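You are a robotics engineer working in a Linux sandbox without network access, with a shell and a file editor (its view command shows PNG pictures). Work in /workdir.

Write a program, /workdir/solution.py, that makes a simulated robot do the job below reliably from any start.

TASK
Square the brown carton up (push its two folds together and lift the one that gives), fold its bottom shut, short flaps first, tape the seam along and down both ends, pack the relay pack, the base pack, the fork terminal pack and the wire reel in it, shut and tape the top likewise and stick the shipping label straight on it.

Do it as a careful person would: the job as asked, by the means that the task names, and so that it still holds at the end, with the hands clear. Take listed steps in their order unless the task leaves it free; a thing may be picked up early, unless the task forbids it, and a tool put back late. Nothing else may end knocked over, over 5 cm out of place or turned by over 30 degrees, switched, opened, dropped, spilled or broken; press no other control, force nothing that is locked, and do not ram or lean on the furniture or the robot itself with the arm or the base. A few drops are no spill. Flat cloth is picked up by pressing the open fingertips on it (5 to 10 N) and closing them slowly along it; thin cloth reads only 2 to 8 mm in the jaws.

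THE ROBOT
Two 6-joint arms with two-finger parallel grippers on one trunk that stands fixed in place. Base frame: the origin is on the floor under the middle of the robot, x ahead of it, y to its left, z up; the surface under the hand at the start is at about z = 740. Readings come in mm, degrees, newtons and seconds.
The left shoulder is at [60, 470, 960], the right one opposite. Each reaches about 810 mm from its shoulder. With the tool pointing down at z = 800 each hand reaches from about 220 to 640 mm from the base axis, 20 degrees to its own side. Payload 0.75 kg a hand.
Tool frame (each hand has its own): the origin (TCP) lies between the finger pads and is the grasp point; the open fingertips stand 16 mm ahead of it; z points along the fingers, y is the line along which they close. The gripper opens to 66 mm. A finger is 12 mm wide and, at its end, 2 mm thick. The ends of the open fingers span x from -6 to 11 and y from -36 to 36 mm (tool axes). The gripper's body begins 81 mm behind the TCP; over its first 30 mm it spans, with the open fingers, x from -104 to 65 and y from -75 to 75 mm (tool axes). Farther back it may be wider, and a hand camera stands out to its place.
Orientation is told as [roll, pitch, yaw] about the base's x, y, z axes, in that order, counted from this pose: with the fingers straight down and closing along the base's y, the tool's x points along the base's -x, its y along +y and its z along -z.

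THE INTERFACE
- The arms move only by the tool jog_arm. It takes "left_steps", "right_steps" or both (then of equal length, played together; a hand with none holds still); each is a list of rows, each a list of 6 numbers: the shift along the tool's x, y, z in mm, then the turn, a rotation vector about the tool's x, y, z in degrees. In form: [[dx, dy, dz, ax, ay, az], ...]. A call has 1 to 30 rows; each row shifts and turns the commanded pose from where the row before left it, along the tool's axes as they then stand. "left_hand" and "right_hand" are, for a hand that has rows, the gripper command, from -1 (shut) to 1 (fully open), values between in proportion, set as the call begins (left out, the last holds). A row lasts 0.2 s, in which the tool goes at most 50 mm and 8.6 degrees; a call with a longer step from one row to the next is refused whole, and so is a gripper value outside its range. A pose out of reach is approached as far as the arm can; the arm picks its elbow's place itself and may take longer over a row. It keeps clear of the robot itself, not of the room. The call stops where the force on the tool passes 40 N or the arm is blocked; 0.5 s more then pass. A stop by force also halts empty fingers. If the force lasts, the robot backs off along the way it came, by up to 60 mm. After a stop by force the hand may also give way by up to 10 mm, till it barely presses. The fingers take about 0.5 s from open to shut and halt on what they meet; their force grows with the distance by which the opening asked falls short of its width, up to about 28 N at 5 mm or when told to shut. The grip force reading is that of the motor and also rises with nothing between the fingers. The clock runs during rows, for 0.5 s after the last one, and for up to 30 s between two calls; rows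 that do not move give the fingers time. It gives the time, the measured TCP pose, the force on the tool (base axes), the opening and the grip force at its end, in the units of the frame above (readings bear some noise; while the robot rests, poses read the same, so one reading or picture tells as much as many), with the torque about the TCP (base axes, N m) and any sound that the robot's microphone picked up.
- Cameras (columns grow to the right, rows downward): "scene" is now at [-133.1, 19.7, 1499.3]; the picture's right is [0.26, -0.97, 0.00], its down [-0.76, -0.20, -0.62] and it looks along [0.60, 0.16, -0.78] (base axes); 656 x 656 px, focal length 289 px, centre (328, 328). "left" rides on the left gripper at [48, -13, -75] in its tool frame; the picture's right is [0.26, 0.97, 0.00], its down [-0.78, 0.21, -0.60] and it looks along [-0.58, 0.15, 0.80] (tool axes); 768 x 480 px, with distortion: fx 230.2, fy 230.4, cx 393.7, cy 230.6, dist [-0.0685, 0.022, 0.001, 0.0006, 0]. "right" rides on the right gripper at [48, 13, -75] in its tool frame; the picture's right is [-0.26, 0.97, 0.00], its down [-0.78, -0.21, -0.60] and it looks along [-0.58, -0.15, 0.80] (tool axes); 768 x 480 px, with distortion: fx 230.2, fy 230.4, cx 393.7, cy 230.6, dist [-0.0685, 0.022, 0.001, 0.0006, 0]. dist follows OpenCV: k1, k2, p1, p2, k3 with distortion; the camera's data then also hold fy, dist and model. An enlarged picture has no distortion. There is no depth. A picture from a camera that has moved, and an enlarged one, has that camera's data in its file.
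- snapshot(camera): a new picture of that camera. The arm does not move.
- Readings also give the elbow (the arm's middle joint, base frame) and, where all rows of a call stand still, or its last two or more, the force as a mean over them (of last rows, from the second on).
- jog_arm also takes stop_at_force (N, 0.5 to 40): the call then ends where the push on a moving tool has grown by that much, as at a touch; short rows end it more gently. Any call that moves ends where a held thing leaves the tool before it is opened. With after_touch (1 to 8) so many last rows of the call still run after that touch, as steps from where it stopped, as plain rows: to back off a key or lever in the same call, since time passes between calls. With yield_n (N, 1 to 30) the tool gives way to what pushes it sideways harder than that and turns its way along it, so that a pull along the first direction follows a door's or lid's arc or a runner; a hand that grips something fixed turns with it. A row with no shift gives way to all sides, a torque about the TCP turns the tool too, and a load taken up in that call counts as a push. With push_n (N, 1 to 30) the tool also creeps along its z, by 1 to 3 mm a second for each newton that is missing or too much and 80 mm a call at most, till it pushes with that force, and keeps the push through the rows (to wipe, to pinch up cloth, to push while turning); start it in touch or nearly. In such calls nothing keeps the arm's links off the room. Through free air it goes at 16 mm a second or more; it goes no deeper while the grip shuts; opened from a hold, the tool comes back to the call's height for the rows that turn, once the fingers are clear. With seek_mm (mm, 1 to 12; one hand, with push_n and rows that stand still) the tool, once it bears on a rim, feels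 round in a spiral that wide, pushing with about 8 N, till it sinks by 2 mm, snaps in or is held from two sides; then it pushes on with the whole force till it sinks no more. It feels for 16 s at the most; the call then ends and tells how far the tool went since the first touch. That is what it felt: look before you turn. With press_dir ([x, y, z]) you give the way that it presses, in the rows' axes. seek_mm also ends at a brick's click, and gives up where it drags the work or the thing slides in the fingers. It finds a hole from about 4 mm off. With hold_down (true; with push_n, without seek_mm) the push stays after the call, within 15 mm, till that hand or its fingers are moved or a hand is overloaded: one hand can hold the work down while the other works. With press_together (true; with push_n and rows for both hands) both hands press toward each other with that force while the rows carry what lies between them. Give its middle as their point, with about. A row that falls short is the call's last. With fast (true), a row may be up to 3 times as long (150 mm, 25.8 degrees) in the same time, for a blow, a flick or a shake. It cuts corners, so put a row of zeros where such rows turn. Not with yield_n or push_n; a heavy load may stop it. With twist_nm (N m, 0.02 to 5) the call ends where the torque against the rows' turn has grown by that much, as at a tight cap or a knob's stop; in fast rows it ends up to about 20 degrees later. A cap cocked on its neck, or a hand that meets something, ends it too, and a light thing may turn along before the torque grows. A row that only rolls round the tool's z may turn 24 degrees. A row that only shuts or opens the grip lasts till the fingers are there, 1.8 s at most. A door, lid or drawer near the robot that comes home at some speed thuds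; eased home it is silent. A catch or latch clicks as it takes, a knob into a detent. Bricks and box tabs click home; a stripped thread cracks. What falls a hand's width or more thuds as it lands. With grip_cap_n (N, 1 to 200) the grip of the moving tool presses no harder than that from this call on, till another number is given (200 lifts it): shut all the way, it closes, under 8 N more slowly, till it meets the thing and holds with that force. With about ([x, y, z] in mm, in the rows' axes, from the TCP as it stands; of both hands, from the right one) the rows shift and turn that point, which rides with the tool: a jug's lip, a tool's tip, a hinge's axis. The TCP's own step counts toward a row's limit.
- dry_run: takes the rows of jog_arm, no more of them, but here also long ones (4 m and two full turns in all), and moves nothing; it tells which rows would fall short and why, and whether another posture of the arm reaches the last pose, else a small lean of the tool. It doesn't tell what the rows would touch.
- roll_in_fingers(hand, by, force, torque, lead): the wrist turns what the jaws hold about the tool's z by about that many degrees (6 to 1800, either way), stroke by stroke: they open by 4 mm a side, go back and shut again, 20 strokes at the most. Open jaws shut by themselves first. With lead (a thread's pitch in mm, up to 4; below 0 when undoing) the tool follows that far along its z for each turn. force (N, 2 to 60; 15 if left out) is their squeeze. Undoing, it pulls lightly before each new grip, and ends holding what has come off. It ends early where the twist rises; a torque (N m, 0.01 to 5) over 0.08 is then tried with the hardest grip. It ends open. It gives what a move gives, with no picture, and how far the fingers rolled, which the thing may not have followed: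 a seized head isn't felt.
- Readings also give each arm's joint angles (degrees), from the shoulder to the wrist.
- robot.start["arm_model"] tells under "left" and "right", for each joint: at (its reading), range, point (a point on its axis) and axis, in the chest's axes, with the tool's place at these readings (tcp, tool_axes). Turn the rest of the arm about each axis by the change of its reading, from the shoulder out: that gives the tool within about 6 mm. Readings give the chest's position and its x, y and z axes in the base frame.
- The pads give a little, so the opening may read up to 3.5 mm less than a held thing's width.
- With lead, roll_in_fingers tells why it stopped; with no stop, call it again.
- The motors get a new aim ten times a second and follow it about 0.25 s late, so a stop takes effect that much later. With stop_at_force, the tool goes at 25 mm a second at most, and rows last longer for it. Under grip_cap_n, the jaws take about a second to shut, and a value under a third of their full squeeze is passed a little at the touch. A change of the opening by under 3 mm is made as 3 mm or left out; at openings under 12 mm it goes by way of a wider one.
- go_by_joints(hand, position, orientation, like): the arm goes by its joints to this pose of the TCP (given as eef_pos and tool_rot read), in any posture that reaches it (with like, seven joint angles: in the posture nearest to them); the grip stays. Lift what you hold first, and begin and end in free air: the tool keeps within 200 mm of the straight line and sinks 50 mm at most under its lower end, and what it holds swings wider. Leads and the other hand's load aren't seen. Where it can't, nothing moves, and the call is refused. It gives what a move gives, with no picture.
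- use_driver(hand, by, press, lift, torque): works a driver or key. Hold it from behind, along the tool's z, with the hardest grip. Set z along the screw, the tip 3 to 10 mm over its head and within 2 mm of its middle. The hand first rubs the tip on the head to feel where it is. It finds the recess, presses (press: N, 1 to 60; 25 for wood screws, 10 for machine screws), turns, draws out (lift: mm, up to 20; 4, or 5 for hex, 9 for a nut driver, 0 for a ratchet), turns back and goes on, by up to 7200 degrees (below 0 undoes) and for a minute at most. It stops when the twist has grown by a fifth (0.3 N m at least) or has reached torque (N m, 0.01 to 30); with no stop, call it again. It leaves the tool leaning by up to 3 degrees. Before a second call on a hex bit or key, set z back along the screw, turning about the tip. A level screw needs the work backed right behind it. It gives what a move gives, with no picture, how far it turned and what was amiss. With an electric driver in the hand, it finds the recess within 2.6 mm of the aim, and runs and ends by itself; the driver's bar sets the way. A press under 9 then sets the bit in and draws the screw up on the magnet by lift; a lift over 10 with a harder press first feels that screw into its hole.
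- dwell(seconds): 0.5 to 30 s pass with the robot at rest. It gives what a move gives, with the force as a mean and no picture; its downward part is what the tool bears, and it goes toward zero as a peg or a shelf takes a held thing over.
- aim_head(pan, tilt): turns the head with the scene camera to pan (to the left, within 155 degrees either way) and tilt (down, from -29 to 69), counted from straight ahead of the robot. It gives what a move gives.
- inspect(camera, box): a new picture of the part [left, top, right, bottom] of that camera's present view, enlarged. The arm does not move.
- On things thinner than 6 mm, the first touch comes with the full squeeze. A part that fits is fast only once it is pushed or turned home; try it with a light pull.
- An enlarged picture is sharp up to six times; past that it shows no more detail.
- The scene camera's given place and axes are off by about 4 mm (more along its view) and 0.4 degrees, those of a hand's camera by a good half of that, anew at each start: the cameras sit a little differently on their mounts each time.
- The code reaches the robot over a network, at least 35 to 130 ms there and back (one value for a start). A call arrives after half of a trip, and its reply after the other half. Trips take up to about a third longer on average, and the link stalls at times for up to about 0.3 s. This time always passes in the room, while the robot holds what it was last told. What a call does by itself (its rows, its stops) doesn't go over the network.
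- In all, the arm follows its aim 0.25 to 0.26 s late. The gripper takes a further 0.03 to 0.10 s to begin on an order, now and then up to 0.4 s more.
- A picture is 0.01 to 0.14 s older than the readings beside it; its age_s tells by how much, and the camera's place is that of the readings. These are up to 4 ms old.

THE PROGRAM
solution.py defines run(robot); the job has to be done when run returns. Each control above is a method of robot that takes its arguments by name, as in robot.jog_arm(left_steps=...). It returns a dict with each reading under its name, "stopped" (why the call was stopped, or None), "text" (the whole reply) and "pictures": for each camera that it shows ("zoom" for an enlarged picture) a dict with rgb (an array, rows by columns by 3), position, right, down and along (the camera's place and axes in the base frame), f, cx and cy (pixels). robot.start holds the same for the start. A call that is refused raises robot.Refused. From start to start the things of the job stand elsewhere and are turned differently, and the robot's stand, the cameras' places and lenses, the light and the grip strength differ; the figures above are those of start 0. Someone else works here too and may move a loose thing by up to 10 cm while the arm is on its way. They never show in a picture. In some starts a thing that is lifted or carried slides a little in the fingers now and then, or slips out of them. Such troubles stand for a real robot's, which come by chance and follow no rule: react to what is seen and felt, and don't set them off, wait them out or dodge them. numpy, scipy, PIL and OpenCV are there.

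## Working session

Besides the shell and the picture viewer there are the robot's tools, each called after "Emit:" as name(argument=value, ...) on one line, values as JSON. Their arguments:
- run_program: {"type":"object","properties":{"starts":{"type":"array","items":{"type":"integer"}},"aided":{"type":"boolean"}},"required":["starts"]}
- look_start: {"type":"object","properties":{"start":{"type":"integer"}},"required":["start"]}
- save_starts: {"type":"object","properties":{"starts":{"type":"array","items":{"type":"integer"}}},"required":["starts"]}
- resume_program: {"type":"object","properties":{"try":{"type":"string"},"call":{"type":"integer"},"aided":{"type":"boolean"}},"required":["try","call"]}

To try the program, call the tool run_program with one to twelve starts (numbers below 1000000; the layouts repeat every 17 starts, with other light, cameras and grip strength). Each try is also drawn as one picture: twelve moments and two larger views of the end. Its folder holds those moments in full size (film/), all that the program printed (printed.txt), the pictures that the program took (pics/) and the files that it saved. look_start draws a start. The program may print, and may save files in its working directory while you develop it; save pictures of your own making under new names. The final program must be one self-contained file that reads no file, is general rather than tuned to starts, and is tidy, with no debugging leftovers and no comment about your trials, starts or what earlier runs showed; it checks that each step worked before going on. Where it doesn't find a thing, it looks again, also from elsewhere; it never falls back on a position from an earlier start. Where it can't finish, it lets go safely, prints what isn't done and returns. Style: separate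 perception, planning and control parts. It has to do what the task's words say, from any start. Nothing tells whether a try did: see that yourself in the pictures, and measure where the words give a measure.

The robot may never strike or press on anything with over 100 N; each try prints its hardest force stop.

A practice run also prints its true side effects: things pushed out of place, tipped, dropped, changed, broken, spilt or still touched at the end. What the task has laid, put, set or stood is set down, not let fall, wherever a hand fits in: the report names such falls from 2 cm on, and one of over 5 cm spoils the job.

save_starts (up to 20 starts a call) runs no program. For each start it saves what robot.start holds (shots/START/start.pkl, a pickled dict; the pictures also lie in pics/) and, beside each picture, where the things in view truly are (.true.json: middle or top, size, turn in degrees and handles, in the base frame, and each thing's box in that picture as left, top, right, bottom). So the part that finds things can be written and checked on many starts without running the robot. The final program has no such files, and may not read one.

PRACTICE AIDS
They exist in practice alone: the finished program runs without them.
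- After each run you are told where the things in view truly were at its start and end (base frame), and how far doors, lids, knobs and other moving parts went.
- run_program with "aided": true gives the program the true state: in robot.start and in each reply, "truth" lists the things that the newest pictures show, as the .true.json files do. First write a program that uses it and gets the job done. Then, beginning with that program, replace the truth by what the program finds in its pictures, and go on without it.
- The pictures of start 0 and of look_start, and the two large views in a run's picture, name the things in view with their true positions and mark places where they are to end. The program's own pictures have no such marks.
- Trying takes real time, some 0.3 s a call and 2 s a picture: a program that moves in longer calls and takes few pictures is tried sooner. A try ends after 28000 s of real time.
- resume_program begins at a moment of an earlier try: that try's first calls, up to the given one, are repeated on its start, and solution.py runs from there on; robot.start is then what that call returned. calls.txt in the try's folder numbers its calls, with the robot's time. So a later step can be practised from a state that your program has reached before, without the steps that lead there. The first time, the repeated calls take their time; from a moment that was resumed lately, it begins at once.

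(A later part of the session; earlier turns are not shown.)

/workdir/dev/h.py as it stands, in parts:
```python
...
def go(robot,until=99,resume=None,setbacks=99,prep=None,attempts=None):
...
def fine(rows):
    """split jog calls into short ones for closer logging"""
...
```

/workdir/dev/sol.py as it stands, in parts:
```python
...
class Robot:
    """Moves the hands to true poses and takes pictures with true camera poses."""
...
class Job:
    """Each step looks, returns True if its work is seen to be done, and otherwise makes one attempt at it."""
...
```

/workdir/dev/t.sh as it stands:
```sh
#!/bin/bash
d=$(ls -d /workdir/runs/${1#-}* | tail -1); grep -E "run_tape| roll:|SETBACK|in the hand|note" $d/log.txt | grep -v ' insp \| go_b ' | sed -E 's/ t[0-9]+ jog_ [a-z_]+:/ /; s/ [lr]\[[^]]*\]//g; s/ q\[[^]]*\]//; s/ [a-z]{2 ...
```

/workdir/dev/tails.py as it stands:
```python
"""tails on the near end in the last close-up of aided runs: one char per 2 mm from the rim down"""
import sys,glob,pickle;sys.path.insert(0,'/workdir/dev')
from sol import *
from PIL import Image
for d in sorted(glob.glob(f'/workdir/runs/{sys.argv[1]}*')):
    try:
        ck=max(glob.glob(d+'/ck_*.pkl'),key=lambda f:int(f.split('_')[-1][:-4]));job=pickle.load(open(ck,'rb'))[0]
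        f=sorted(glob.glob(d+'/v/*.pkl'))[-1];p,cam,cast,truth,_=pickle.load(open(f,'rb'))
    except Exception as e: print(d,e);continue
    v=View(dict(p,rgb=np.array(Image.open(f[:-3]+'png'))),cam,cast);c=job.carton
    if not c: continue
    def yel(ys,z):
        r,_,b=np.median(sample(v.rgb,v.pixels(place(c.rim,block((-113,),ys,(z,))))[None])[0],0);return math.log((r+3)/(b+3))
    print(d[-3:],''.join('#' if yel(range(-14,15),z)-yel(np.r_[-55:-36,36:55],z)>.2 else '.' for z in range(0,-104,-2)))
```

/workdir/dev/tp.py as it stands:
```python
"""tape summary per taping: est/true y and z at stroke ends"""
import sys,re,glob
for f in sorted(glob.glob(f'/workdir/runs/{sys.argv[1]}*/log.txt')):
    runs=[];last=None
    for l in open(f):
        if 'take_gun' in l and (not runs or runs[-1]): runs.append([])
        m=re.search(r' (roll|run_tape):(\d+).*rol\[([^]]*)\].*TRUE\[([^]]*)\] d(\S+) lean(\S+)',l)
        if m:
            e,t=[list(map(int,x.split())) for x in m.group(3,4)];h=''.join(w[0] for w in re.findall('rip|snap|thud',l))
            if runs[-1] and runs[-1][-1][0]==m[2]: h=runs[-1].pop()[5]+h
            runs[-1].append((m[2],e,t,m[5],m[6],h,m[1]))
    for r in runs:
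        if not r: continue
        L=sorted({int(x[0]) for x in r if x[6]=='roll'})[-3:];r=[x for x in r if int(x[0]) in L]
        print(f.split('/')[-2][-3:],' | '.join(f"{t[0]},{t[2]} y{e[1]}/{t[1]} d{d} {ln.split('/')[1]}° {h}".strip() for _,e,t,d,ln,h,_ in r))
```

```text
truly, at the start (base frame, mm): brown carton middle [400.0, -175.0, 742.0], turned -90.0 degrees; relay pack middle [312.0, 54.0, 759.0], turned 12.0 degrees; brown carton inside top [355.0, -175.0, 818.0], turned -90.0 degrees; base pack middle [346.0, 180.0, 757.0], turned -156.0 degrees; fork terminal pack middle [425.0, 30.0, 755.0], turned -93.0 degrees; wire reel middle [434.0, 217.0, 758.0], turned -106.0 degrees; shipping label middle [530.0, 60.0, 815.0], turned -90.0 degrees; brown carton left wall middle [400.0, -140.0, 748.0], turned to 2.0 degrees (shut 90.0, open 0.0); brown carton left bottom flap middle [315.0, -140.0, 748.0], turned to 0.0 degrees (shut 90.0, open 0.0); brown carton front bottom flap middle [311.0, -175.0, 742.0], turned to 0.0 degrees (shut 90.0, open 0.0); brown carton left top flap middle [485.0, -140.0, 748.0], turned to 0.0 degrees (shut 90.0, open 0.0); brown carton front top flap middle [489.0, -175.0, 742.0], turned to 0.0 degrees (shut 90.0, open 0.0); brown carton back wall middle [400.0, -325.0, 751.0], turned to 178.0 degrees (shut 90.0, open 0.0); brown carton back bottom flap middle [311.0, -325.0, 751.0], turned to 0.0 degrees (shut 90.0, open 0.0); brown carton back top flap middle [489.0, -325.0, 751.0], turned to 0.0 degrees (shut 90.0, open 0.0); label feeder middle [556.0, 60.0, 777.0], turned -90.0 degrees
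truly, at the end (base frame, mm): brown carton middle [305.0, -133.0, 792.0], turned 161.0 degrees; base pack middle [367.0, -80.0, 765.0], turned 160.0 degrees; fork terminal pack middle [338.0, -38.0, 796.0], turned 161.0 degrees; wire reel middle [312.0, -97.0, 800.0], turned 147.0 degrees; shipping label middle [338.0, -34.0, 845.0], turned -108.0 degrees; red tape gun middle [420.0, -572.0, 769.0], turned 9.0 degrees
truly, parts that move: brown carton left wall turns from 90 (shut) to 0 (open) degrees: 2 at the start, 2 to 135 on the way, 89.3 at the end; brown carton left bottom flap turns from 90 (shut) to 0 (open) degrees: 0 at the start, 0 to 154.3 on the way, 89.7 at the end; brown carton front bottom flap turns from 90 (shut) to 0 (open) degrees: 0 at the start, -0.2 to 90.7 on the way, 90 at the end; brown carton left top flap turns from 90 (shut) to 0 (open) degrees: 0 at the start, -0.3 to 139 on the way, 91.6 at the end; brown carton front top flap turns from 90 (shut) to 0 (open) degrees: 0 at the start, -72.4 to 90.6 on the way, 90.4 at the end; brown carton back wall turns from 90 (shut) to 0 (open) degrees: 178 at the start, 45 to 178 on the way, 90.7 at the end; brown carton back bottom flap turns from 90 (shut) to 0 (open) degrees: 0 at the start, -1.4 to 90.5 on the way, 90 at the end; brown carton back top flap turns from 90 (shut) to 0 (open) degrees: 0 at the start, -73 to 90.5 on the way, 90.4 at the end
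DONE
0:0, 1:82,93,104,115,126, 2:132,143, 3:144,181, 4:182,193, 5:194,214, 6:215,229, 7:230, 8:246,308, 9:311, 10:323,343, 11:344,360, 12:362,378, 13:380,396, 14:398,415, 15:417,433, 16:434,448, 17:449, 18:465,526, 19:529, 20:546, end 557 1541s

start 271: the program ran to its end; ended at 1366 s after 575 calls; force stops 0; side effects: none; picture: runs/123_start271/film.png
truly, at the start (base frame, mm): brown carton middle [352.0, -179.0, 742.0], turned -93.0 degrees; relay pack middle [304.0, 82.0, 759.0], turned -95.0 degrees; brown carton inside top [308.0, -177.0, 818.0], turned -93.0 degrees; base pack middle [403.0, 233.0, 757.0], turned 103.0 degrees; fork terminal pack middle [414.0, 15.0, 755.0], turned 156.0 degrees; wire reel middle [525.0, 138.0, 758.0], turned -33.0 degrees; shipping label middle [514.0, 19.0, 815.0], turned -89.0 degrees; brown carton back top flap middle [434.0, -333.0, 751.0], turned to 0.0 degrees (shut 90.0, open 0.0); brown carton back wall middle [345.0, -329.0, 751.0], turned to 178.0 degrees (shut 90.0, open 0.0); brown carton front top flap middle [441.0, -184.0, 742.0], turned to 0.0 degrees (shut 90.0, open 0.0); brown carton left top flap middle [439.0, -148.0, 748.0], turned to 0.0 degrees (shut 90.0, open 0.0); brown carton back bottom flap middle [256.0, -324.0, 751.0], turned to 0.0 degrees (shut 90.0, open 0.0); brown carton left wall middle [354.0, -144.0, 748.0], turned to 2.0 degrees (shut 90.0, open 0.0); label feeder middle [540.0, 19.0, 777.0], turned -89.0 degrees; red tape gun middle [421.0, -537.0, 769.0], turned 18.0 degrees; brown carton front bottom flap middle [264.0, -175.0, 742.0], turned to 0.0 degrees (shut 90.0, open 0.0)
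truly, at the end (base frame, mm): brown carton middle [305.0, -152.0, 792.0], turned 161.0 degrees; base pack middle [366.0, -104.0, 765.0], turned -19.0 degrees; wire reel middle [313.0, -116.0, 800.0], turned 152.0 degrees; shipping label middle [338.0, -53.0, 845.0], turned -108.0 degrees; red tape gun middle [413.0, -543.0, 769.0], turned 17.0 degrees
truly, parts that move: brown carton back top flap turns from 90 (shut) to 0 (open) degrees: 0 at the start, -73.8 to 90.5 on the way, 90.5 at the end; brown carton back wall turns from 90 (shut) to 0 (open) degrees: 178 at the start, 45 to 178 on the way, 90.4 at the end; brown carton front top flap turns from 90 (shut) to 0 (open) degrees: 0 at the start, -72.5 to 90.6 on the way, 90.4 at the end; brown carton left top flap turns from 90 (shut) to 0 (open) degrees: 0 at the start, 0 to 138.7 on the way, 92.2 at the end; brown carton back bottom flap turns from 90 (shut) to 0 (open) degrees: 0 at the start, 0 to 90.8 on the way, 90 at the end; brown carton left wall turns from 90 (shut) to 0 (open) degrees: 2 at the start, 2 to 135 on the way, 89.6 at the end; brown carton front bottom flap turns from 90 (shut) to 0 (open) degrees: 0 at the start, -0.1 to 91 on the way, 90 at the end; brown carton left bottom flap turns from 90 (shut) to 0 (open) degrees: 0 at the start, 0 to 156 on the way, 89.7 at the end
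DONE
0:0, 1:82,94,109,121,135,147, 2:153,164, 3:165,198, 4:199,212, 5:213,233, 6:234,248, 7:249, 8:264,325, 9:328, 10:342,362, 11:363,380, 12:382,398, 13:400,415, 14:417,433, 15:435,451, 16:452,465, 17:466, 18:484,542, 19:545, 20:564, end 575 1598s

start 272: the program ran to its end; ended at 1300 s after 555 calls; force stops 0; side effects: none; picture: runs/123_start272/film.png
truly, at the start (base frame, mm): brown carton middle [361.0, -85.0, 742.0], turned -67.0 degrees; relay pack middle [320.0, 122.0, 759.0], turned -98.0 degrees; brown carton inside top [320.0, -102.0, 818.0], turned -67.0 degrees; base pack middle [352.0, 351.0, 757.0], turned 74.0 degrees; fork terminal pack middle [435.0, 147.0, 755.0], turned -51.0 degrees; wire reel middle [389.0, 238.0, 758.0], turned 102.0 degrees; shipping label middle [569.0, 158.0, 815.0], turned -100.0 degrees; brown carton left bottom flap middle [269.0, -85.0, 748.0], turned to 0.0 degrees (shut 90.0, open 0.0); brown carton left wall middle [348.0, -52.0, 748.0], turned to 2.0 degrees (shut 90.0, open 0.0); brown carton front bottom flap middle [279.0, -119.0, 742.0], turned to 0.0 degrees (shut 90.0, open 0.0); brown carton left top flap middle [426.0, -20.0, 748.0], turned to 0.0 degrees (shut 90.0, open 0.0); brown carton front top flap middle [443.0, -51.0, 742.0], turned to 0.0 degrees (shut 90.0, open 0.0); brown carton back bottom flap middle [336.0, -257.0, 751.0], turned to 0.0 degrees (shut 90.0, open 0.0); brown carton back wall middle [419.0, -223.0, 751.0], turned to 178.0 degrees (shut 90.0, open 0.0); label feeder middle [595.0, 153.0, 777.0], turned -100.0 degrees; brown carton back top flap middle [501.0, -189.0, 751.0], turned to 0.0 degrees (shut 90.0, open 0.0)
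truly, at the end (base frame, mm): brown carton middle [311.0, -109.0, 792.0], turned 159.0 degrees; base pack middle [366.0, -63.0, 764.0], turned -18.0 degrees; fork terminal pack middle [341.0, -16.0, 796.0], turned 161.0 degrees; wire reel middle [318.0, -72.0, 800.0], turned -9.0 degrees; shipping label middle [347.0, -11.0, 845.0], turned -111.0 degrees; red tape gun middle [466.0, -496.0, 769.0], turned 9.0 degrees
truly, parts that move: brown carton left bottom flap turns from 90 (shut) to 0 (open) degrees: 0 at the start, 0 to 154.5 on the way, 89.7 at the end; brown carton left wall turns from 90 (shut) to 0 (open) degrees: 2 at the start, 2 to 135 on the way, 87.4 at the end; brown carton front bottom flap turns from 90 (shut) to 0 (open) degrees: 0 at the start, -1.4 to 90.8 on the way, 90 at the end; brown carton left top flap turns from 90 (shut) to 0 (open) degrees: 0 at the start, 0 to 138.9 on the way, 90 at the end; brown carton front top flap turns from 90 (shut) to 0 (open) degrees: 0 at the start, -73 to 90.4 on the way, 90.3 at the end; brown carton back bottom flap turns from 90 (shut) to 0 (open) degrees: 0 at the start, -1.4 to 90.5 on the way, 90 at the end; brown carton back wall turns from 90 (shut) to 0 (open) degrees: 178 at the start, 45 to 178 on the way, 92.6 at the end; brown carton back top flap turns from 90 (shut) to 0 (open) degrees: 0 at the start, -73.7 to 90.3 on the way, 90.3 at the end
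setback 391 the wire reel was moved pack:2379 take_item:2017
DONE
0:0, 1:82,93,105,116, 2:122,132, 3:133,166, 4:167,180, 5:181,201, 6:202,216, 7:217, 8:232,293, 9:296, 10:309,329, 11:330,348, 12:350,365, 13:367,382, 14:384,395,414, 15:416,432, 16:433,446, 17:447, 18:464,521, 19:524, 20:544, end 555 1522s

start 273: the program ran to its end; ended at 1613 s after 702 calls; force stops 0; side effects: none; picture: runs/123_start273/film.png
truly, at the start (base frame, mm): brown carton middle [414.0, -168.0, 742.0], turned -78.0 degrees; relay pack middle [311.0, 44.0, 759.0], turned -142.0 degrees; brown carton inside top [371.0, -177.0, 818.0], turned -78.0 degrees; base pack middle [291.0, 203.0, 757.0], turned -17.0 degrees; fork terminal pack middle [425.0, 63.0, 755.0], turned -165.0 degrees; wire reel middle [409.0, 227.0, 758.0], turned 12.0 degrees; shipping label middle [531.0, 107.0, 815.0], turned -103.0 degrees; brown carton back bottom flap middle [358.0, -333.0, 751.0], turned to 0.0 degrees (shut 90.0, open 0.0); brown carton back wall middle [445.0, -315.0, 751.0], turned to 178.0 degrees (shut 90.0, open 0.0); brown carton front bottom flap middle [327.0, -186.0, 742.0], turned to 0.0 degrees (shut 90.0, open 0.0); brown carton left bottom flap middle [324.0, -151.0, 748.0], turned to 0.0 degrees (shut 90.0, open 0.0); brown carton left wall middle [407.0, -134.0, 748.0], turned to 2.0 degrees (shut 90.0, open 0.0); brown carton back top flap middle [532.0, -297.0, 751.0], turned to 0.0 degrees (shut 90.0, open 0.0); brown carton front top flap middle [501.0, -150.0, 742.0], turned to 0.0 degrees (shut 90.0, open 0.0); brown carton left top flap middle [490.0, -117.0, 748.0], turned to 0.0 degrees (shut 90.0, open 0.0); label feeder middle [557.0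, 101.0, 777.0], turned -103.0 degrees
truly, at the end (base frame, mm): brown carton middle [308.0, -135.0, 792.0], turned 161.0 degrees; base pack middle [367.0, -83.0, 765.0], turned 160.0 degrees; fork terminal pack middle [340.0, -39.0, 796.0], turned 161.0 degrees; wire reel middle [316.0, -97.0, 800.0], turned -97.0 degrees; shipping label middle [344.0, -34.0, 845.0], turned -109.0 degrees; red tape gun middle [458.0, -531.0, 769.0], turned 13.0 degrees
truly, parts that move: brown carton back bottom flap turns from 90 (shut) to 0 (open) degrees: 0 at the start, -1.3 to 90.4 on the way, 90 at the end; brown carton back wall turns from 90 (shut) to 0 (open) degrees: 178 at the start, 45 to 178 on the way, 90.8 at the end; brown carton front bottom flap turns from 90 (shut) to 0 (open) degrees: 0 at the start, -1.3 to 90.5 on the way, 90 at the end; brown carton left bottom flap turns from 90 (shut) to 0 (open) degrees: 0 at the start, 0 to 152.8 on the way, 89.7 at the end; brown carton left wall turns from 90 (shut) to 0 (open) degrees: 2 at the start, 2 to 135 on the way, 89.2 at the end; brown carton back top flap turns from 90 (shut) to 0 (open) degrees: 0 at the start, -73.4 to 90.4 on the way, 90.3 at the end; brown carton front top flap turns from 90 (shut) to 0 (open) degrees: 0 at the start, -72.7 to 90.4 on the way, 90.3 at the end; brown carton left top flap turns from 90 (shut) to 0 (open) degrees: 0 at the start, 0 to 138.8 on the way, 90.1 at the end
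setback 113 the fork terminal pack is not between the fingers make_room:2043 take_item:2019 take:1790
setback 659 something slipped from the fingers tape:2237 take_gun:2264 move:1721
DONE
0:0, 1:82,94,106,117,130,144,156, 2:162,174,185, 3:186,224, 4:225,237, 5:238,258, 6:259,273, 7:274, 8:289,348,416, 9:419, 10:432,452, 11:453,469, 12:471,487, 13:489,506, 14:508,526, 15:528,544, 16:545,558, 17:559, 18:575,635,667, 19:670, 20:691, end 702 1788s

start 274: the program ran to its end; ended at 1380 s after 571 calls; force stops 0; side effects: none; picture: runs/123_start274/film.png
truly, at the start (base frame, mm): brown carton middle [450.0, -225.0, 742.0], turned -90.0 degrees; relay pack middle [348.0, -65.0, 759.0], turned -176.0 degrees; brown carton inside top [405.0, -225.0, 818.0], turned -90.0 degrees; base pack middle [324.0, 39.0, 757.0], turned 8.0 degrees; fork terminal pack middle [480.0, 166.0, 755.0], turned 121.0 degrees; wire reel middle [430.0, 78.0, 758.0], turned 77.0 degrees; shipping label middle [580.0, 10.0, 815.0], turned -90.0 degrees; brown carton left bottom flap middle [365.0, -190.0, 748.0], turned to 0.0 degrees (shut 90.0, open 0.0); brown carton front bottom flap middle [361.0, -225.0, 742.0], turned to 0.0 degrees (shut 90.0, open 0.0); brown carton left wall middle [450.0, -190.0, 748.0], turned to 2.0 degrees (shut 90.0, open 0.0); brown carton back bottom flap middle [361.0, -375.0, 751.0], turned to 0.0 degrees (shut 90.0, open 0.0); brown carton back wall middle [450.0, -375.0, 751.0], turned to 178.0 degrees (shut 90.0, open 0.0); brown carton left top flap middle [535.0, -190.0, 748.0], turned to 0.0 degrees (shut 90.0, open 0.0); brown carton front top flap middle [539.0, -225.0, 742.0], turned to 0.0 degrees (shut 90.0,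 open 0.0); label feeder middle [606.0, 10.0, 777.0], turned -90.0 degrees; brown carton back top flap middle [539.0, -375.0, 751.0], turned to 0.0 degrees (shut 90.0, open 0.0)
truly, at the end (base frame, mm): brown carton middle [339.0, -139.0, 792.0], turned 162.0 degrees; fork terminal pack middle [366.0, -45.0, 797.0], turned -18.0 degrees; wire reel middle [344.0, -105.0, 800.0], turned -28.0 degrees; shipping label middle [373.0, -41.0, 845.0], turned -106.0 degrees; red tape gun middle [475.0, -621.0, 769.0], turned 10.0 degrees
truly, parts that move: brown carton left bottom flap turns from 90 (shut) to 0 (open) degrees: 0 at the start, 0 to 156.9 on the way, 89.7 at the end; brown carton front bottom flap turns from 90 (shut) to 0 (open) degrees: 0 at the start, -1.4 to 90.8 on the way, 90 at the end; brown carton left wall turns from 90 (shut) to 0 (open) degrees: 2 at the start, 2 to 135 on the way, 89.3 at the end; brown carton back bottom flap turns from 90 (shut) to 0 (open) degrees: 0 at the start, -1.4 to 90.5 on the way, 90 at the end; brown carton back wall turns from 90 (shut) to 0 (open) degrees: 178 at the start, 45 to 178 on the way, 90.7 at the end; brown carton left top flap turns from 90 (shut) to 0 (open) degrees: 0 at the start, 0 to 138.7 on the way, 92.4 at the end; brown carton front top flap turns from 90 (shut) to 0 (open) degrees: 0 at the start, -72.7 to 90.6 on the way, 90.4 at the end; brown carton back top flap turns from 90 (shut) to 0 (open) degrees: 0 at the start, -73.4 to 90.6 on the way, 90.5 at the end
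DONE
0:0, 1:82,93,105,116,129, 2:135,143,154, 3:155,193, 4:194,207, 5:208,228, 6:229,243, 7:244, 8:260,320, 9:323, 10:335,355, 11:356,374, 12:376,392, 13:394,410, 14:412,430, 15:432,448, 16:449,462, 17:463, 18:479,539, 19:542, 20:560, end 571 1558s
```

```bash
cd /workdir; cp dev/sol_120.py solution.py; for s in 264 266 268 273; do python3 dev/tp.py 123_start$s; done; python3 dev/tails.py 123
```

```text
264 128,-50 y-5/-5 d6 -1° r | 128,-8 y-5/-5 d9 -1° | 127,35 y-5/-8 d-1 -0° | 97,15 y3/-2 d4 -1° sr | 68,15 y2/1 d5 0° r | 67,15 y4/2 d6 0° | -98,14 y1/-5 d7 -1° rrrrr | -122,-20 y-3/-9 d-3 -1° | -114,-44 y-2/-6 d-4 -0° | -141,42 y2/-3 d-3 1°
264 127,-48 y1/3 d5 -0° r | 127,-7 y0/0 d9 -0° r | 133,35 y-1/-3 d0 0° | 92,15 y11/6 d3 -0° r | 65,15 y7/5 d4 -0° r | 64,15 y8/7 d5 1° | -102,15 y4/-1 d6 0° rrrrr | -126,-19 y2/-2 d-4 1° r | -121,-44 y3/-2 d-4 0° r | -144,40 y5/0 d-4 2°
264 126,-50 y-2/2 d6 0° r | 129,-8 y-2/-1 d10 0° srsrr | 130,31 y-4/1 d0 1° | 97,16 y-1/-3 d4 1° r | 65,15 y-1/-1 d6 1° r | 63,15 y1/-1 d6 1° | -99,16 y-2/-9 d8 -1° rrrrr | -124,-23 y-6/-11 d0 0° | -121,-29 y0/-9 d1 -0° r | -137,40 y-4/-8 d1 1°
266 129,-48 y-3/4 d7 -0° | 130,-4 y-3/-2 d12 -0° r | 131,34 y-5/-8 d1 -0° | 96,15 y6/4 d3 -2° sr | 67,16 y4/3 d5 -2° r | 66,16 y6/2 d6 -2° | -98,15 y0/-6 d8 -3° rs | -123,-22 y-1/7 d-4 0° r | -118,-51 y0/2 d-6 -1° r | -144,31 y0/21 d-6 5°
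266 130,-49 y5/7 d7 -0° | 130,-6 y5/5 d12 -0° r | 132,33 y1/1 d1 0° r | 96,15 y6/7 d4 -1° r | 68,15 y1/5 d8 -1° r | 67,16 y4/2 d8 -2° | -100,16 y-1/-15 d12 -6° rs | -127,-26 y1/-24 d-5 -9° | -125,-55 y4/-26 d-7 -9° | -154,30 y5/-24 d-7 -9°
266 128,-47 y-4/1 d6 0° | 130,-4 y-5/-1 d11 1° rr | 131,36 y-6/-5 d1 1° | 94,16 y1/1 d4 -1° r | 66,15 y-2/-1 d6 -1° r | 65,15 y0/0 d7 -1° | -100,16 y-4/-6 d9 -2° rrrrr | -123,-21 y-5/-5 d-3 -1° | -123,-50 y-3/-5 d-5 -1° r | -148,35 y-2/-3 d-5 -0°
266 127,-48 y-3/2 d8 0° | 127,-5 y-3/1 d12 1° rr | 131,31 y-5/-2 d1 1° | 94,16 y2/6 d4 0° r | 62,15 y1/5 d7 0° r | 62,15 y2/2 d7 -1° | -103,15 y-3/-7 d10 -2° rr | -126,-18 y-1/6 d-2 1° r | -126,-30 y7/-2 d-2 -2° | -140,48 y1/9 d0 2°
266 125,-49 y2/9 d7 0° | 128,-6 y1/6 d12 1° rr | 130,31 y1/5 d1 1° | 95,16 y3/4 d4 -0° r | 67,15 y0/4 d7 0° r | 67,16 y0/5 d8 0° | -100,15 y-2/-5 d10 -2° rrrr | -126,-19 y1/2 d-2 -0° sr | -127,-31 y9/0 d-2 -2° | -142,47 y3/3 d-0 1°
266 127,-47 y6/10 d8 -0° | 129,-5 y3/5 d13 0° rr | 126,32 y2/3 d1 0° | 90,14 y10/10 d2 -1° r | 60,15 y8/9 d5 -1° r | 60,15 y8/7 d6 -2° | -104,17 y6/-3 d9 -4° rrr | -125,-19 y5/2 d-2 -2° r | -126,-30 y13/3 d-1 -3° | -142,47 y6/7 d0 -1°
266 127,-48 y-6/-1 d7 0° | 128,-5 y-6/-4 d12 0° r | 130,30 y-8/-5 d1 1° | 94,14 y-5/-3 d4 -0° sr | 65,14 y-9/-2 d7 0° r | 67,15 y-6/-1 d8 0° | -98,16 y-10/-8 d10 -1° rs | -125,-21 y-7/-8 d-2 -1° | -126,-30 y-1/-9 d-0 -2° r | -146,46 y-5/-3 d0 1°
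266 127,-46 y9/15 d9 1° | 126,-4 y9/11 d13 0° rr | 127,33 y7/8 d1 1° | 92,14 y9/9 d4 -0° r | 63,15 y7/11 d6 0° r | 60,15 y10/2 d7 -3° | -104,16 y6/-8 d9 -5° rs | -126,-22 y5/-3 d-3 -3° | -126,-37 y13/-2 d-4 -5° rr | -142,46 y9/4 d-0 -2° r
266 128,-49 y-11/-8 d7 0° | 129,-7 y-12/-12 d12 -0° r | 127,31 y-13/-14 d1 0° | 95,15 y-8/-11 d3 -2° | 66,16 y-12/-12 d6 -2°
266 127,-49 y-1/5 d8 -0° | 127,-6 y-2/3 d12 0° rr | 129,31 y-3/-2 d1 0° | 94,16 y2/3 d4 -1° r | 65,15 y-2/1 d6 -0° r | 65,15 y-2/2 d7 -0° | -101,16 y-2/-2 d9 -2° rrrrr | -126,-23 y-4/-1 d-1 -0° r | -126,-25 y5/-1 d1 -2° | -144,40 y-1/4 d-0 1°
268 131,-46 y-2/3 d5 -2° r | 132,-5 y-1/-1 d9 -1° r | 133,41 y-4/-8 d1 -1° | 102,15 y9/1 d3 -2° r | 75,16 y7/-5 d4 -4° r | 73,15 y11/-1 d5 -3° | -89,16 y6/-14 d7 -6° rs | -123,-14 y0/-22 d-2 -6° | -123,-38 y0/-20 d-2 -7° | -134,46 y2/-17 d-3 -7°
268 131,-47 y2/6 d4 -2° r | 130,-6 y2/6 d7 -1° r | 139,37 y1/4 d1 -1° | 104,14 y3/3 d2 -0° r | 76,16 y0/0 d3 -1° r | 73,14 y4/1 d4 -1° r | -89,16 y0/0 d5 -1° rrrr | -121,-12 y-1/8 d1 -2° r | -122,-34 y-1/7 d1 -2° r | -137,52 y4/12 d1 -2°
268 128,-48 y-2/1 d5 -2° r | 128,-8 y-4/2 d8 -1° r | 136,30 y-5/2 d2 -1° | 98,15 y-4/-1 d2 -0° r | 67,15 y-5/0 d3 -0° r | 66,15 y-2/3 d4 0° | -100,14 y-5/2 d5 1° rrrrr | -125,-10 y-1/5 d1 1° r | -124,-31 y0/5 d1 1° r | -132,55 y0/5 d1 1°
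273 129,-44 y-2/1 d7 1° | 129,1 y1/-1 d12 1° r | 128,38 y-5/-8 d0 1° | 99,14 y5/-1 d4 -1° sr | 71,15 y1/-4 d7 -2° r | 69,14 y5/-3 d6 -1° | -95,15 y0/-12 d8 -3° rs | -122,-24 y0/-3 d-6 -2° r | -122,-53 y1/-4 d-7 -2° r | -143,31 y3/-3 d-7 -2°
273 131,-45 y2/3 d8 0° | 130,1 y4/2 d13 0° rr | 133,37 y1/-4 d1 0° | 104,15 y5/1 d3 -1° r | 75,15 y3/-1 d5 -2° r | 74,15 y7/2 d6 -1° | -90,14 y0/-3 d7 -1° rrrrr | -122,-25 y3/-3 d-6 -2° r | -123,-56 y1/-4 d-8 -2° r | -141,30 y4/0 d-8 -1°
273 126,-45 y0/0 d7 -0° r | 127,-4 y0/0 d11 -0° r | 133,33 y-3/0 d1 0° r | 98,15 y-4/-3 d3 -0° r | 70,16 y-6/-2 d6 0° r | 68,15 y-4/-1 d6 0° | -96,17 y-5/-1 d8 -0° rrrrr | -125,-9 y-1/4 d0 1° r | -126,-33 y0/2 d0 1° r | -134,53 y2/2 d0 -0°
263 ####################################################
264 ####################..##############################
265 ####################################################
266 ##################################################..
267 ####################..##############################
268 ####################..##############################
269 ####################...#############################
270 ####################...#############################
271 ####################..##############################
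272 ###################..##############################.
273 ####################..##############################
274 ####################################################
```

```bash
cd /workdir; grep -n "roll:\|fit tape gun in" runs/123_start266/log.txt | sed -n 1,22p | cut -d' ' -f1-200 | sed -E 's/ C\[.*t90//; s/ [a-z]{2}=-?[0-9]+//g' | cut -c1-220
cat > solution.py <<'E'
import sys;sys.path.insert(0,'/workdir/dev')
import h
def prep(job,spy):
    orig=h.Job.roll;call=h.Robot.call;h.fine(3)(job,spy);fine=h.Robot.call;h.Robot.call=call
    def roll(self,stroke):
        h.Robot.call=fine
        try: return orig(self,stroke)
        finally: h.Robot.call=call
    h.Job.roll=roll
def run(robot): h.go(robot,until=8,resume=('123_start266',276),setbacks=2,prep=prep,attempts=2)
E
```

```text
297:   fit tape gun in the hand [11.4 -0.4 -2.   5.   7.8  0.4] 0.67 0.88
300:   fit tape gun in the hand [ 0.2  0.6 -0.2 -0.1  0.1  0.1] 0.68 0.88
304:   fit tape gun in the hand [ 0.8  0.9 -0.7 -0.9 -0.1 -0.2] 0.74 0.94
306:303 t670 jog_ roll:2332  r[ 484 -141  321] o22 F[ 4  2 -2] rol[137   1 -47] q[ 41  63 111] TRUE[137   8 -43] d0 lean-2/1
307:304 t671 jog_ roll:2333  r[ 486 -146  319] o22 F[ 7  4 -1] rol[140  -4 -50] q[ 40  63 111] TRUE[138   2 -45] d-0 lean-1/0
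308:305 t673 jog_ roll:2336  l[281 -94 187] o50 F[-1  1 11] r[ 463 -137  320] o23 F[11  2 -3] rol[107  -3 -46] q[ 41  63 114] TRUE[129   4 -48] d7 lean-1/-0
309:306 t676 jog_ roll:2338  r[ 448 -133  366] o25 F[ 3 -1 -4] rol[90 -3 -1] q[ 38  67 121] TRUE[130  -2  -4] d12 lean1/-0 heard: rip
310:307 t680 jog_ roll:2340  l[275 -94 186] o49 F[ 1 -1 10] r[ 477 -144  404] o22 F[-5 -2 -9] rol[130  -5  36] q[ 36  75 123] TRUE[131  -8  34] d1 lean1/-0
313:   fit tape gun in the hand [ 5.4  0.1  0.7 -0.8 -2.4 -0.4] 0.71 0.86
315:311 t690 jog_ roll:2332  r[281 -77 347] o22 F[ 0 -6 -7] rol[106   3  45] q[104 -35  18] TRUE[106   1  47] d0 lean1/-1
316:312 t691 jog_ roll:2333  r[277 -75 348] o22 F[ 0 -1 -6] rol[99  5 41] q[105 -35  19] TRUE[99  4 43] d0 lean0/-1
317:313 t694 jog_ roll:2336  l[270 -96 186] o50 F[ 1 -1 11] r[273 -73 316] o22 F[0 2 1] rol[90  6  5] q[ 98 -34  30] TRUE[96  4 15] d3 lean-0/-2 heard: snap, rip
318:314 t696 jog_ roll:2338  r[240 -63 311] o23 F[0 0 0] rol[56  4  0] q[ 99 -40  33] TRUE[67  3 16] d5 lean0/-2 heard: rip
320:316 t702 jog_ roll:2336  l[329 -49 187] o50 F[ 2 -2  8] r[239 -61 309] o23 F[1 0 1] rol[54  6 -2] q[ 98 -40  34] TRUE[66  2 16] d6 lean-0/-2
321:317 t708 jog_ roll:2338  r[ 77 -18 303] o23 F[ 5 -8  0] rol[-113    0   -7] q[106 -65  39] TRUE[-98  -4  14] d8 lean0/-3 heard: rip, snap
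322:318 t710 jog_ roll:2338  r[ 76 -17 303] o23 F[2 0 0] rol[-114    0   -8] q[106 -65  39] TRUE[-98  -6  15] d8 lean1/-3
323:319 t712 jog_ roll:2332  r[ 26  -4 268] o22 F[-3  5 -2] rol[-142    2  -11] q[100 -74  42] TRUE[-148   15  -20] d-4 lean-1/3
324:320 t714 jog_ roll:2333  r[ 28  -3 265] o22 F[ 1 -1 -3] rol[-140    1  -14] q[101 -74  42] TRUE[-146   13  -23] d-3 lean-1/2
325:321 t716 jog_ roll:2336  l[312 -53 186] o50 F[ 2 -3  9] r[ 49 -10 265] o23 F[-4  3 -3] rol[-116   -1  -10] q[ 99 -74  42] TRUE[-123    7  -22] d-4 lean-0/0 heard: rip
326:322 t718 jog_ roll:2338  r[ 57 -12 241] o23 F[-6  3 -4] rol[-107    0  -34] q[ 97 -72  47] TRUE[-118    2  -51] d-6 lean-0/-1 heard: rip
327:323 t723 jog_ roll:2340  l[326 -49 187] o50 F[ 0  0 11] r[ 32  -6 329] o23 F[-1  3 -4] rol[-135    0   50] q[103 -77  31] TRUE[-144   21   31] d-6 lean-1/5
407:   fit tape gun in the hand [9.7 0.1 2.  3.6 5.4 0.5] 0.73 0.89
```

Emit:
resume_program(try="123_start266", call=276, aided=true)

```text
start 266: the program ran to its end; ended at 835 s after 133 calls; force stops 0; side effects: none; picture: runs/124_start266/film.png
truly, at the start (base frame, mm): brown carton middle [383.0, -163.0, 742.0], turned -88.0 degrees; relay pack middle [385.0, 180.0, 759.0], turned -170.0 degrees; brown carton inside top [338.0, -165.0, 818.0], turned -88.0 degrees; base pack middle [305.0, 193.0, 757.0], turned -1.0 degrees; fork terminal pack middle [342.0, 51.0, 755.0], turned -112.0 degrees; wire reel middle [492.0, 17.0, 758.0], turned 99.0 degrees; shipping label middle [509.0, 136.0, 815.0], turned -75.0 degrees; brown carton left wall middle [382.0, -128.0, 748.0], turned to 2.0 degrees (shut 90.0, open 0.0); brown carton left bottom flap middle [297.0, -131.0, 748.0], turned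 to 0.0 degrees (shut 90.0, open 0.0); brown carton front bottom flap middle [294.0, -166.0, 742.0], turned to 0.0 degrees (shut 90.0, open 0.0); brown carton left top flap middle [467.0, -126.0, 748.0], turned to 0.0 degrees (shut 90.0, open 0.0); brown carton front top flap middle [472.0, -161.0, 742.0], turned to 0.0 degrees (shut 90.0, open 0.0); brown carton back wall middle [387.0, -313.0, 751.0], turned to 178.0 degrees (shut 90.0, open 0.0); brown carton back bottom flap middle [298.0, -316.0, 751.0], turned to 0.0 degrees (shut 90.0, open 0.0); brown carton back top flap middle [476.0, -311.0, 751.0], turned to 0.0 degrees (shut 90.0, open 0.0); label feeder middle [534.0, 143.0, 777.0], turned -75.0 degrees
truly, at the end (base frame, mm): brown carton middle [303.0, -180.0, 866.0], turned -15.0 degrees; relay pack middle [388.0, 311.0, 759.0], turned -91.0 degrees; brown carton inside top [324.0, -106.0, 911.0], turned -15.0 degrees; base pack middle [286.0, 312.0, 757.0], turned -91.0 degrees; fork terminal pack middle [483.0, 311.0, 755.0], turned -91.0 degrees; wire reel middle [564.0, 312.0, 758.0], turned -170.0 degrees; shipping label middle [509.0, 136.0, 815.0], turned -75.0 degrees; red tape gun middle [506.0, -641.0, 769.0], turned 14.0 degrees; brown carton front bottom flap middle [313.0, -143.0, 917.0], turned to 90.5 degrees (shut 90.0, open 0.0); brown carton right bottom flap middle [396.0, -125.0, 911.0], turned to 93.2 degrees (shut 90.0, open 0.0)
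truly, parts that move: brown carton left wall turns from 90 (shut) to 0 (open) degrees: 2 at the start, 2 to 135 on the way, 88.8 at the end; brown carton left bottom flap turns from 90 (shut) to 0 (open) degrees: 0 at the start, 0 to 155.3 on the way, 94.8 at the end; brown carton front bottom flap turns from 90 (shut) to 0 (open) degrees: 0 at the start, -0.9 to 90.7 on the way, 90.5 at the end; brown carton left top flap turns from 90 (shut) to 0 (open) degrees: 0 at the start, 0 to 0 on the way, -0 at the end; brown carton front top flap turns from 90 (shut) to 0 (open) degrees: 0 at the start, -1.2 to 6.5 on the way, 1.4 at the end; brown carton back wall turns from 90 (shut) to 0 (open) degrees: 178 at the start, 45 to 178 on the way, 91.2 at the end; brown carton back bottom flap turns from 90 (shut) to 0 (open) degrees: 0 at the start, -1.5 to 90.5 on the way, 90.4 at the end; brown carton back top flap turns from 90 (shut) to 0 (open) degrees: 0 at the start, -1.2 to 3.4 on the way, 0.8 at the end
setback 400 something slipped from the fingers tape:2237 take_gun:2264 move:1721
GAVE UP taping the bottom something slipped from the fingers
8:276,382, end 408 219s
```

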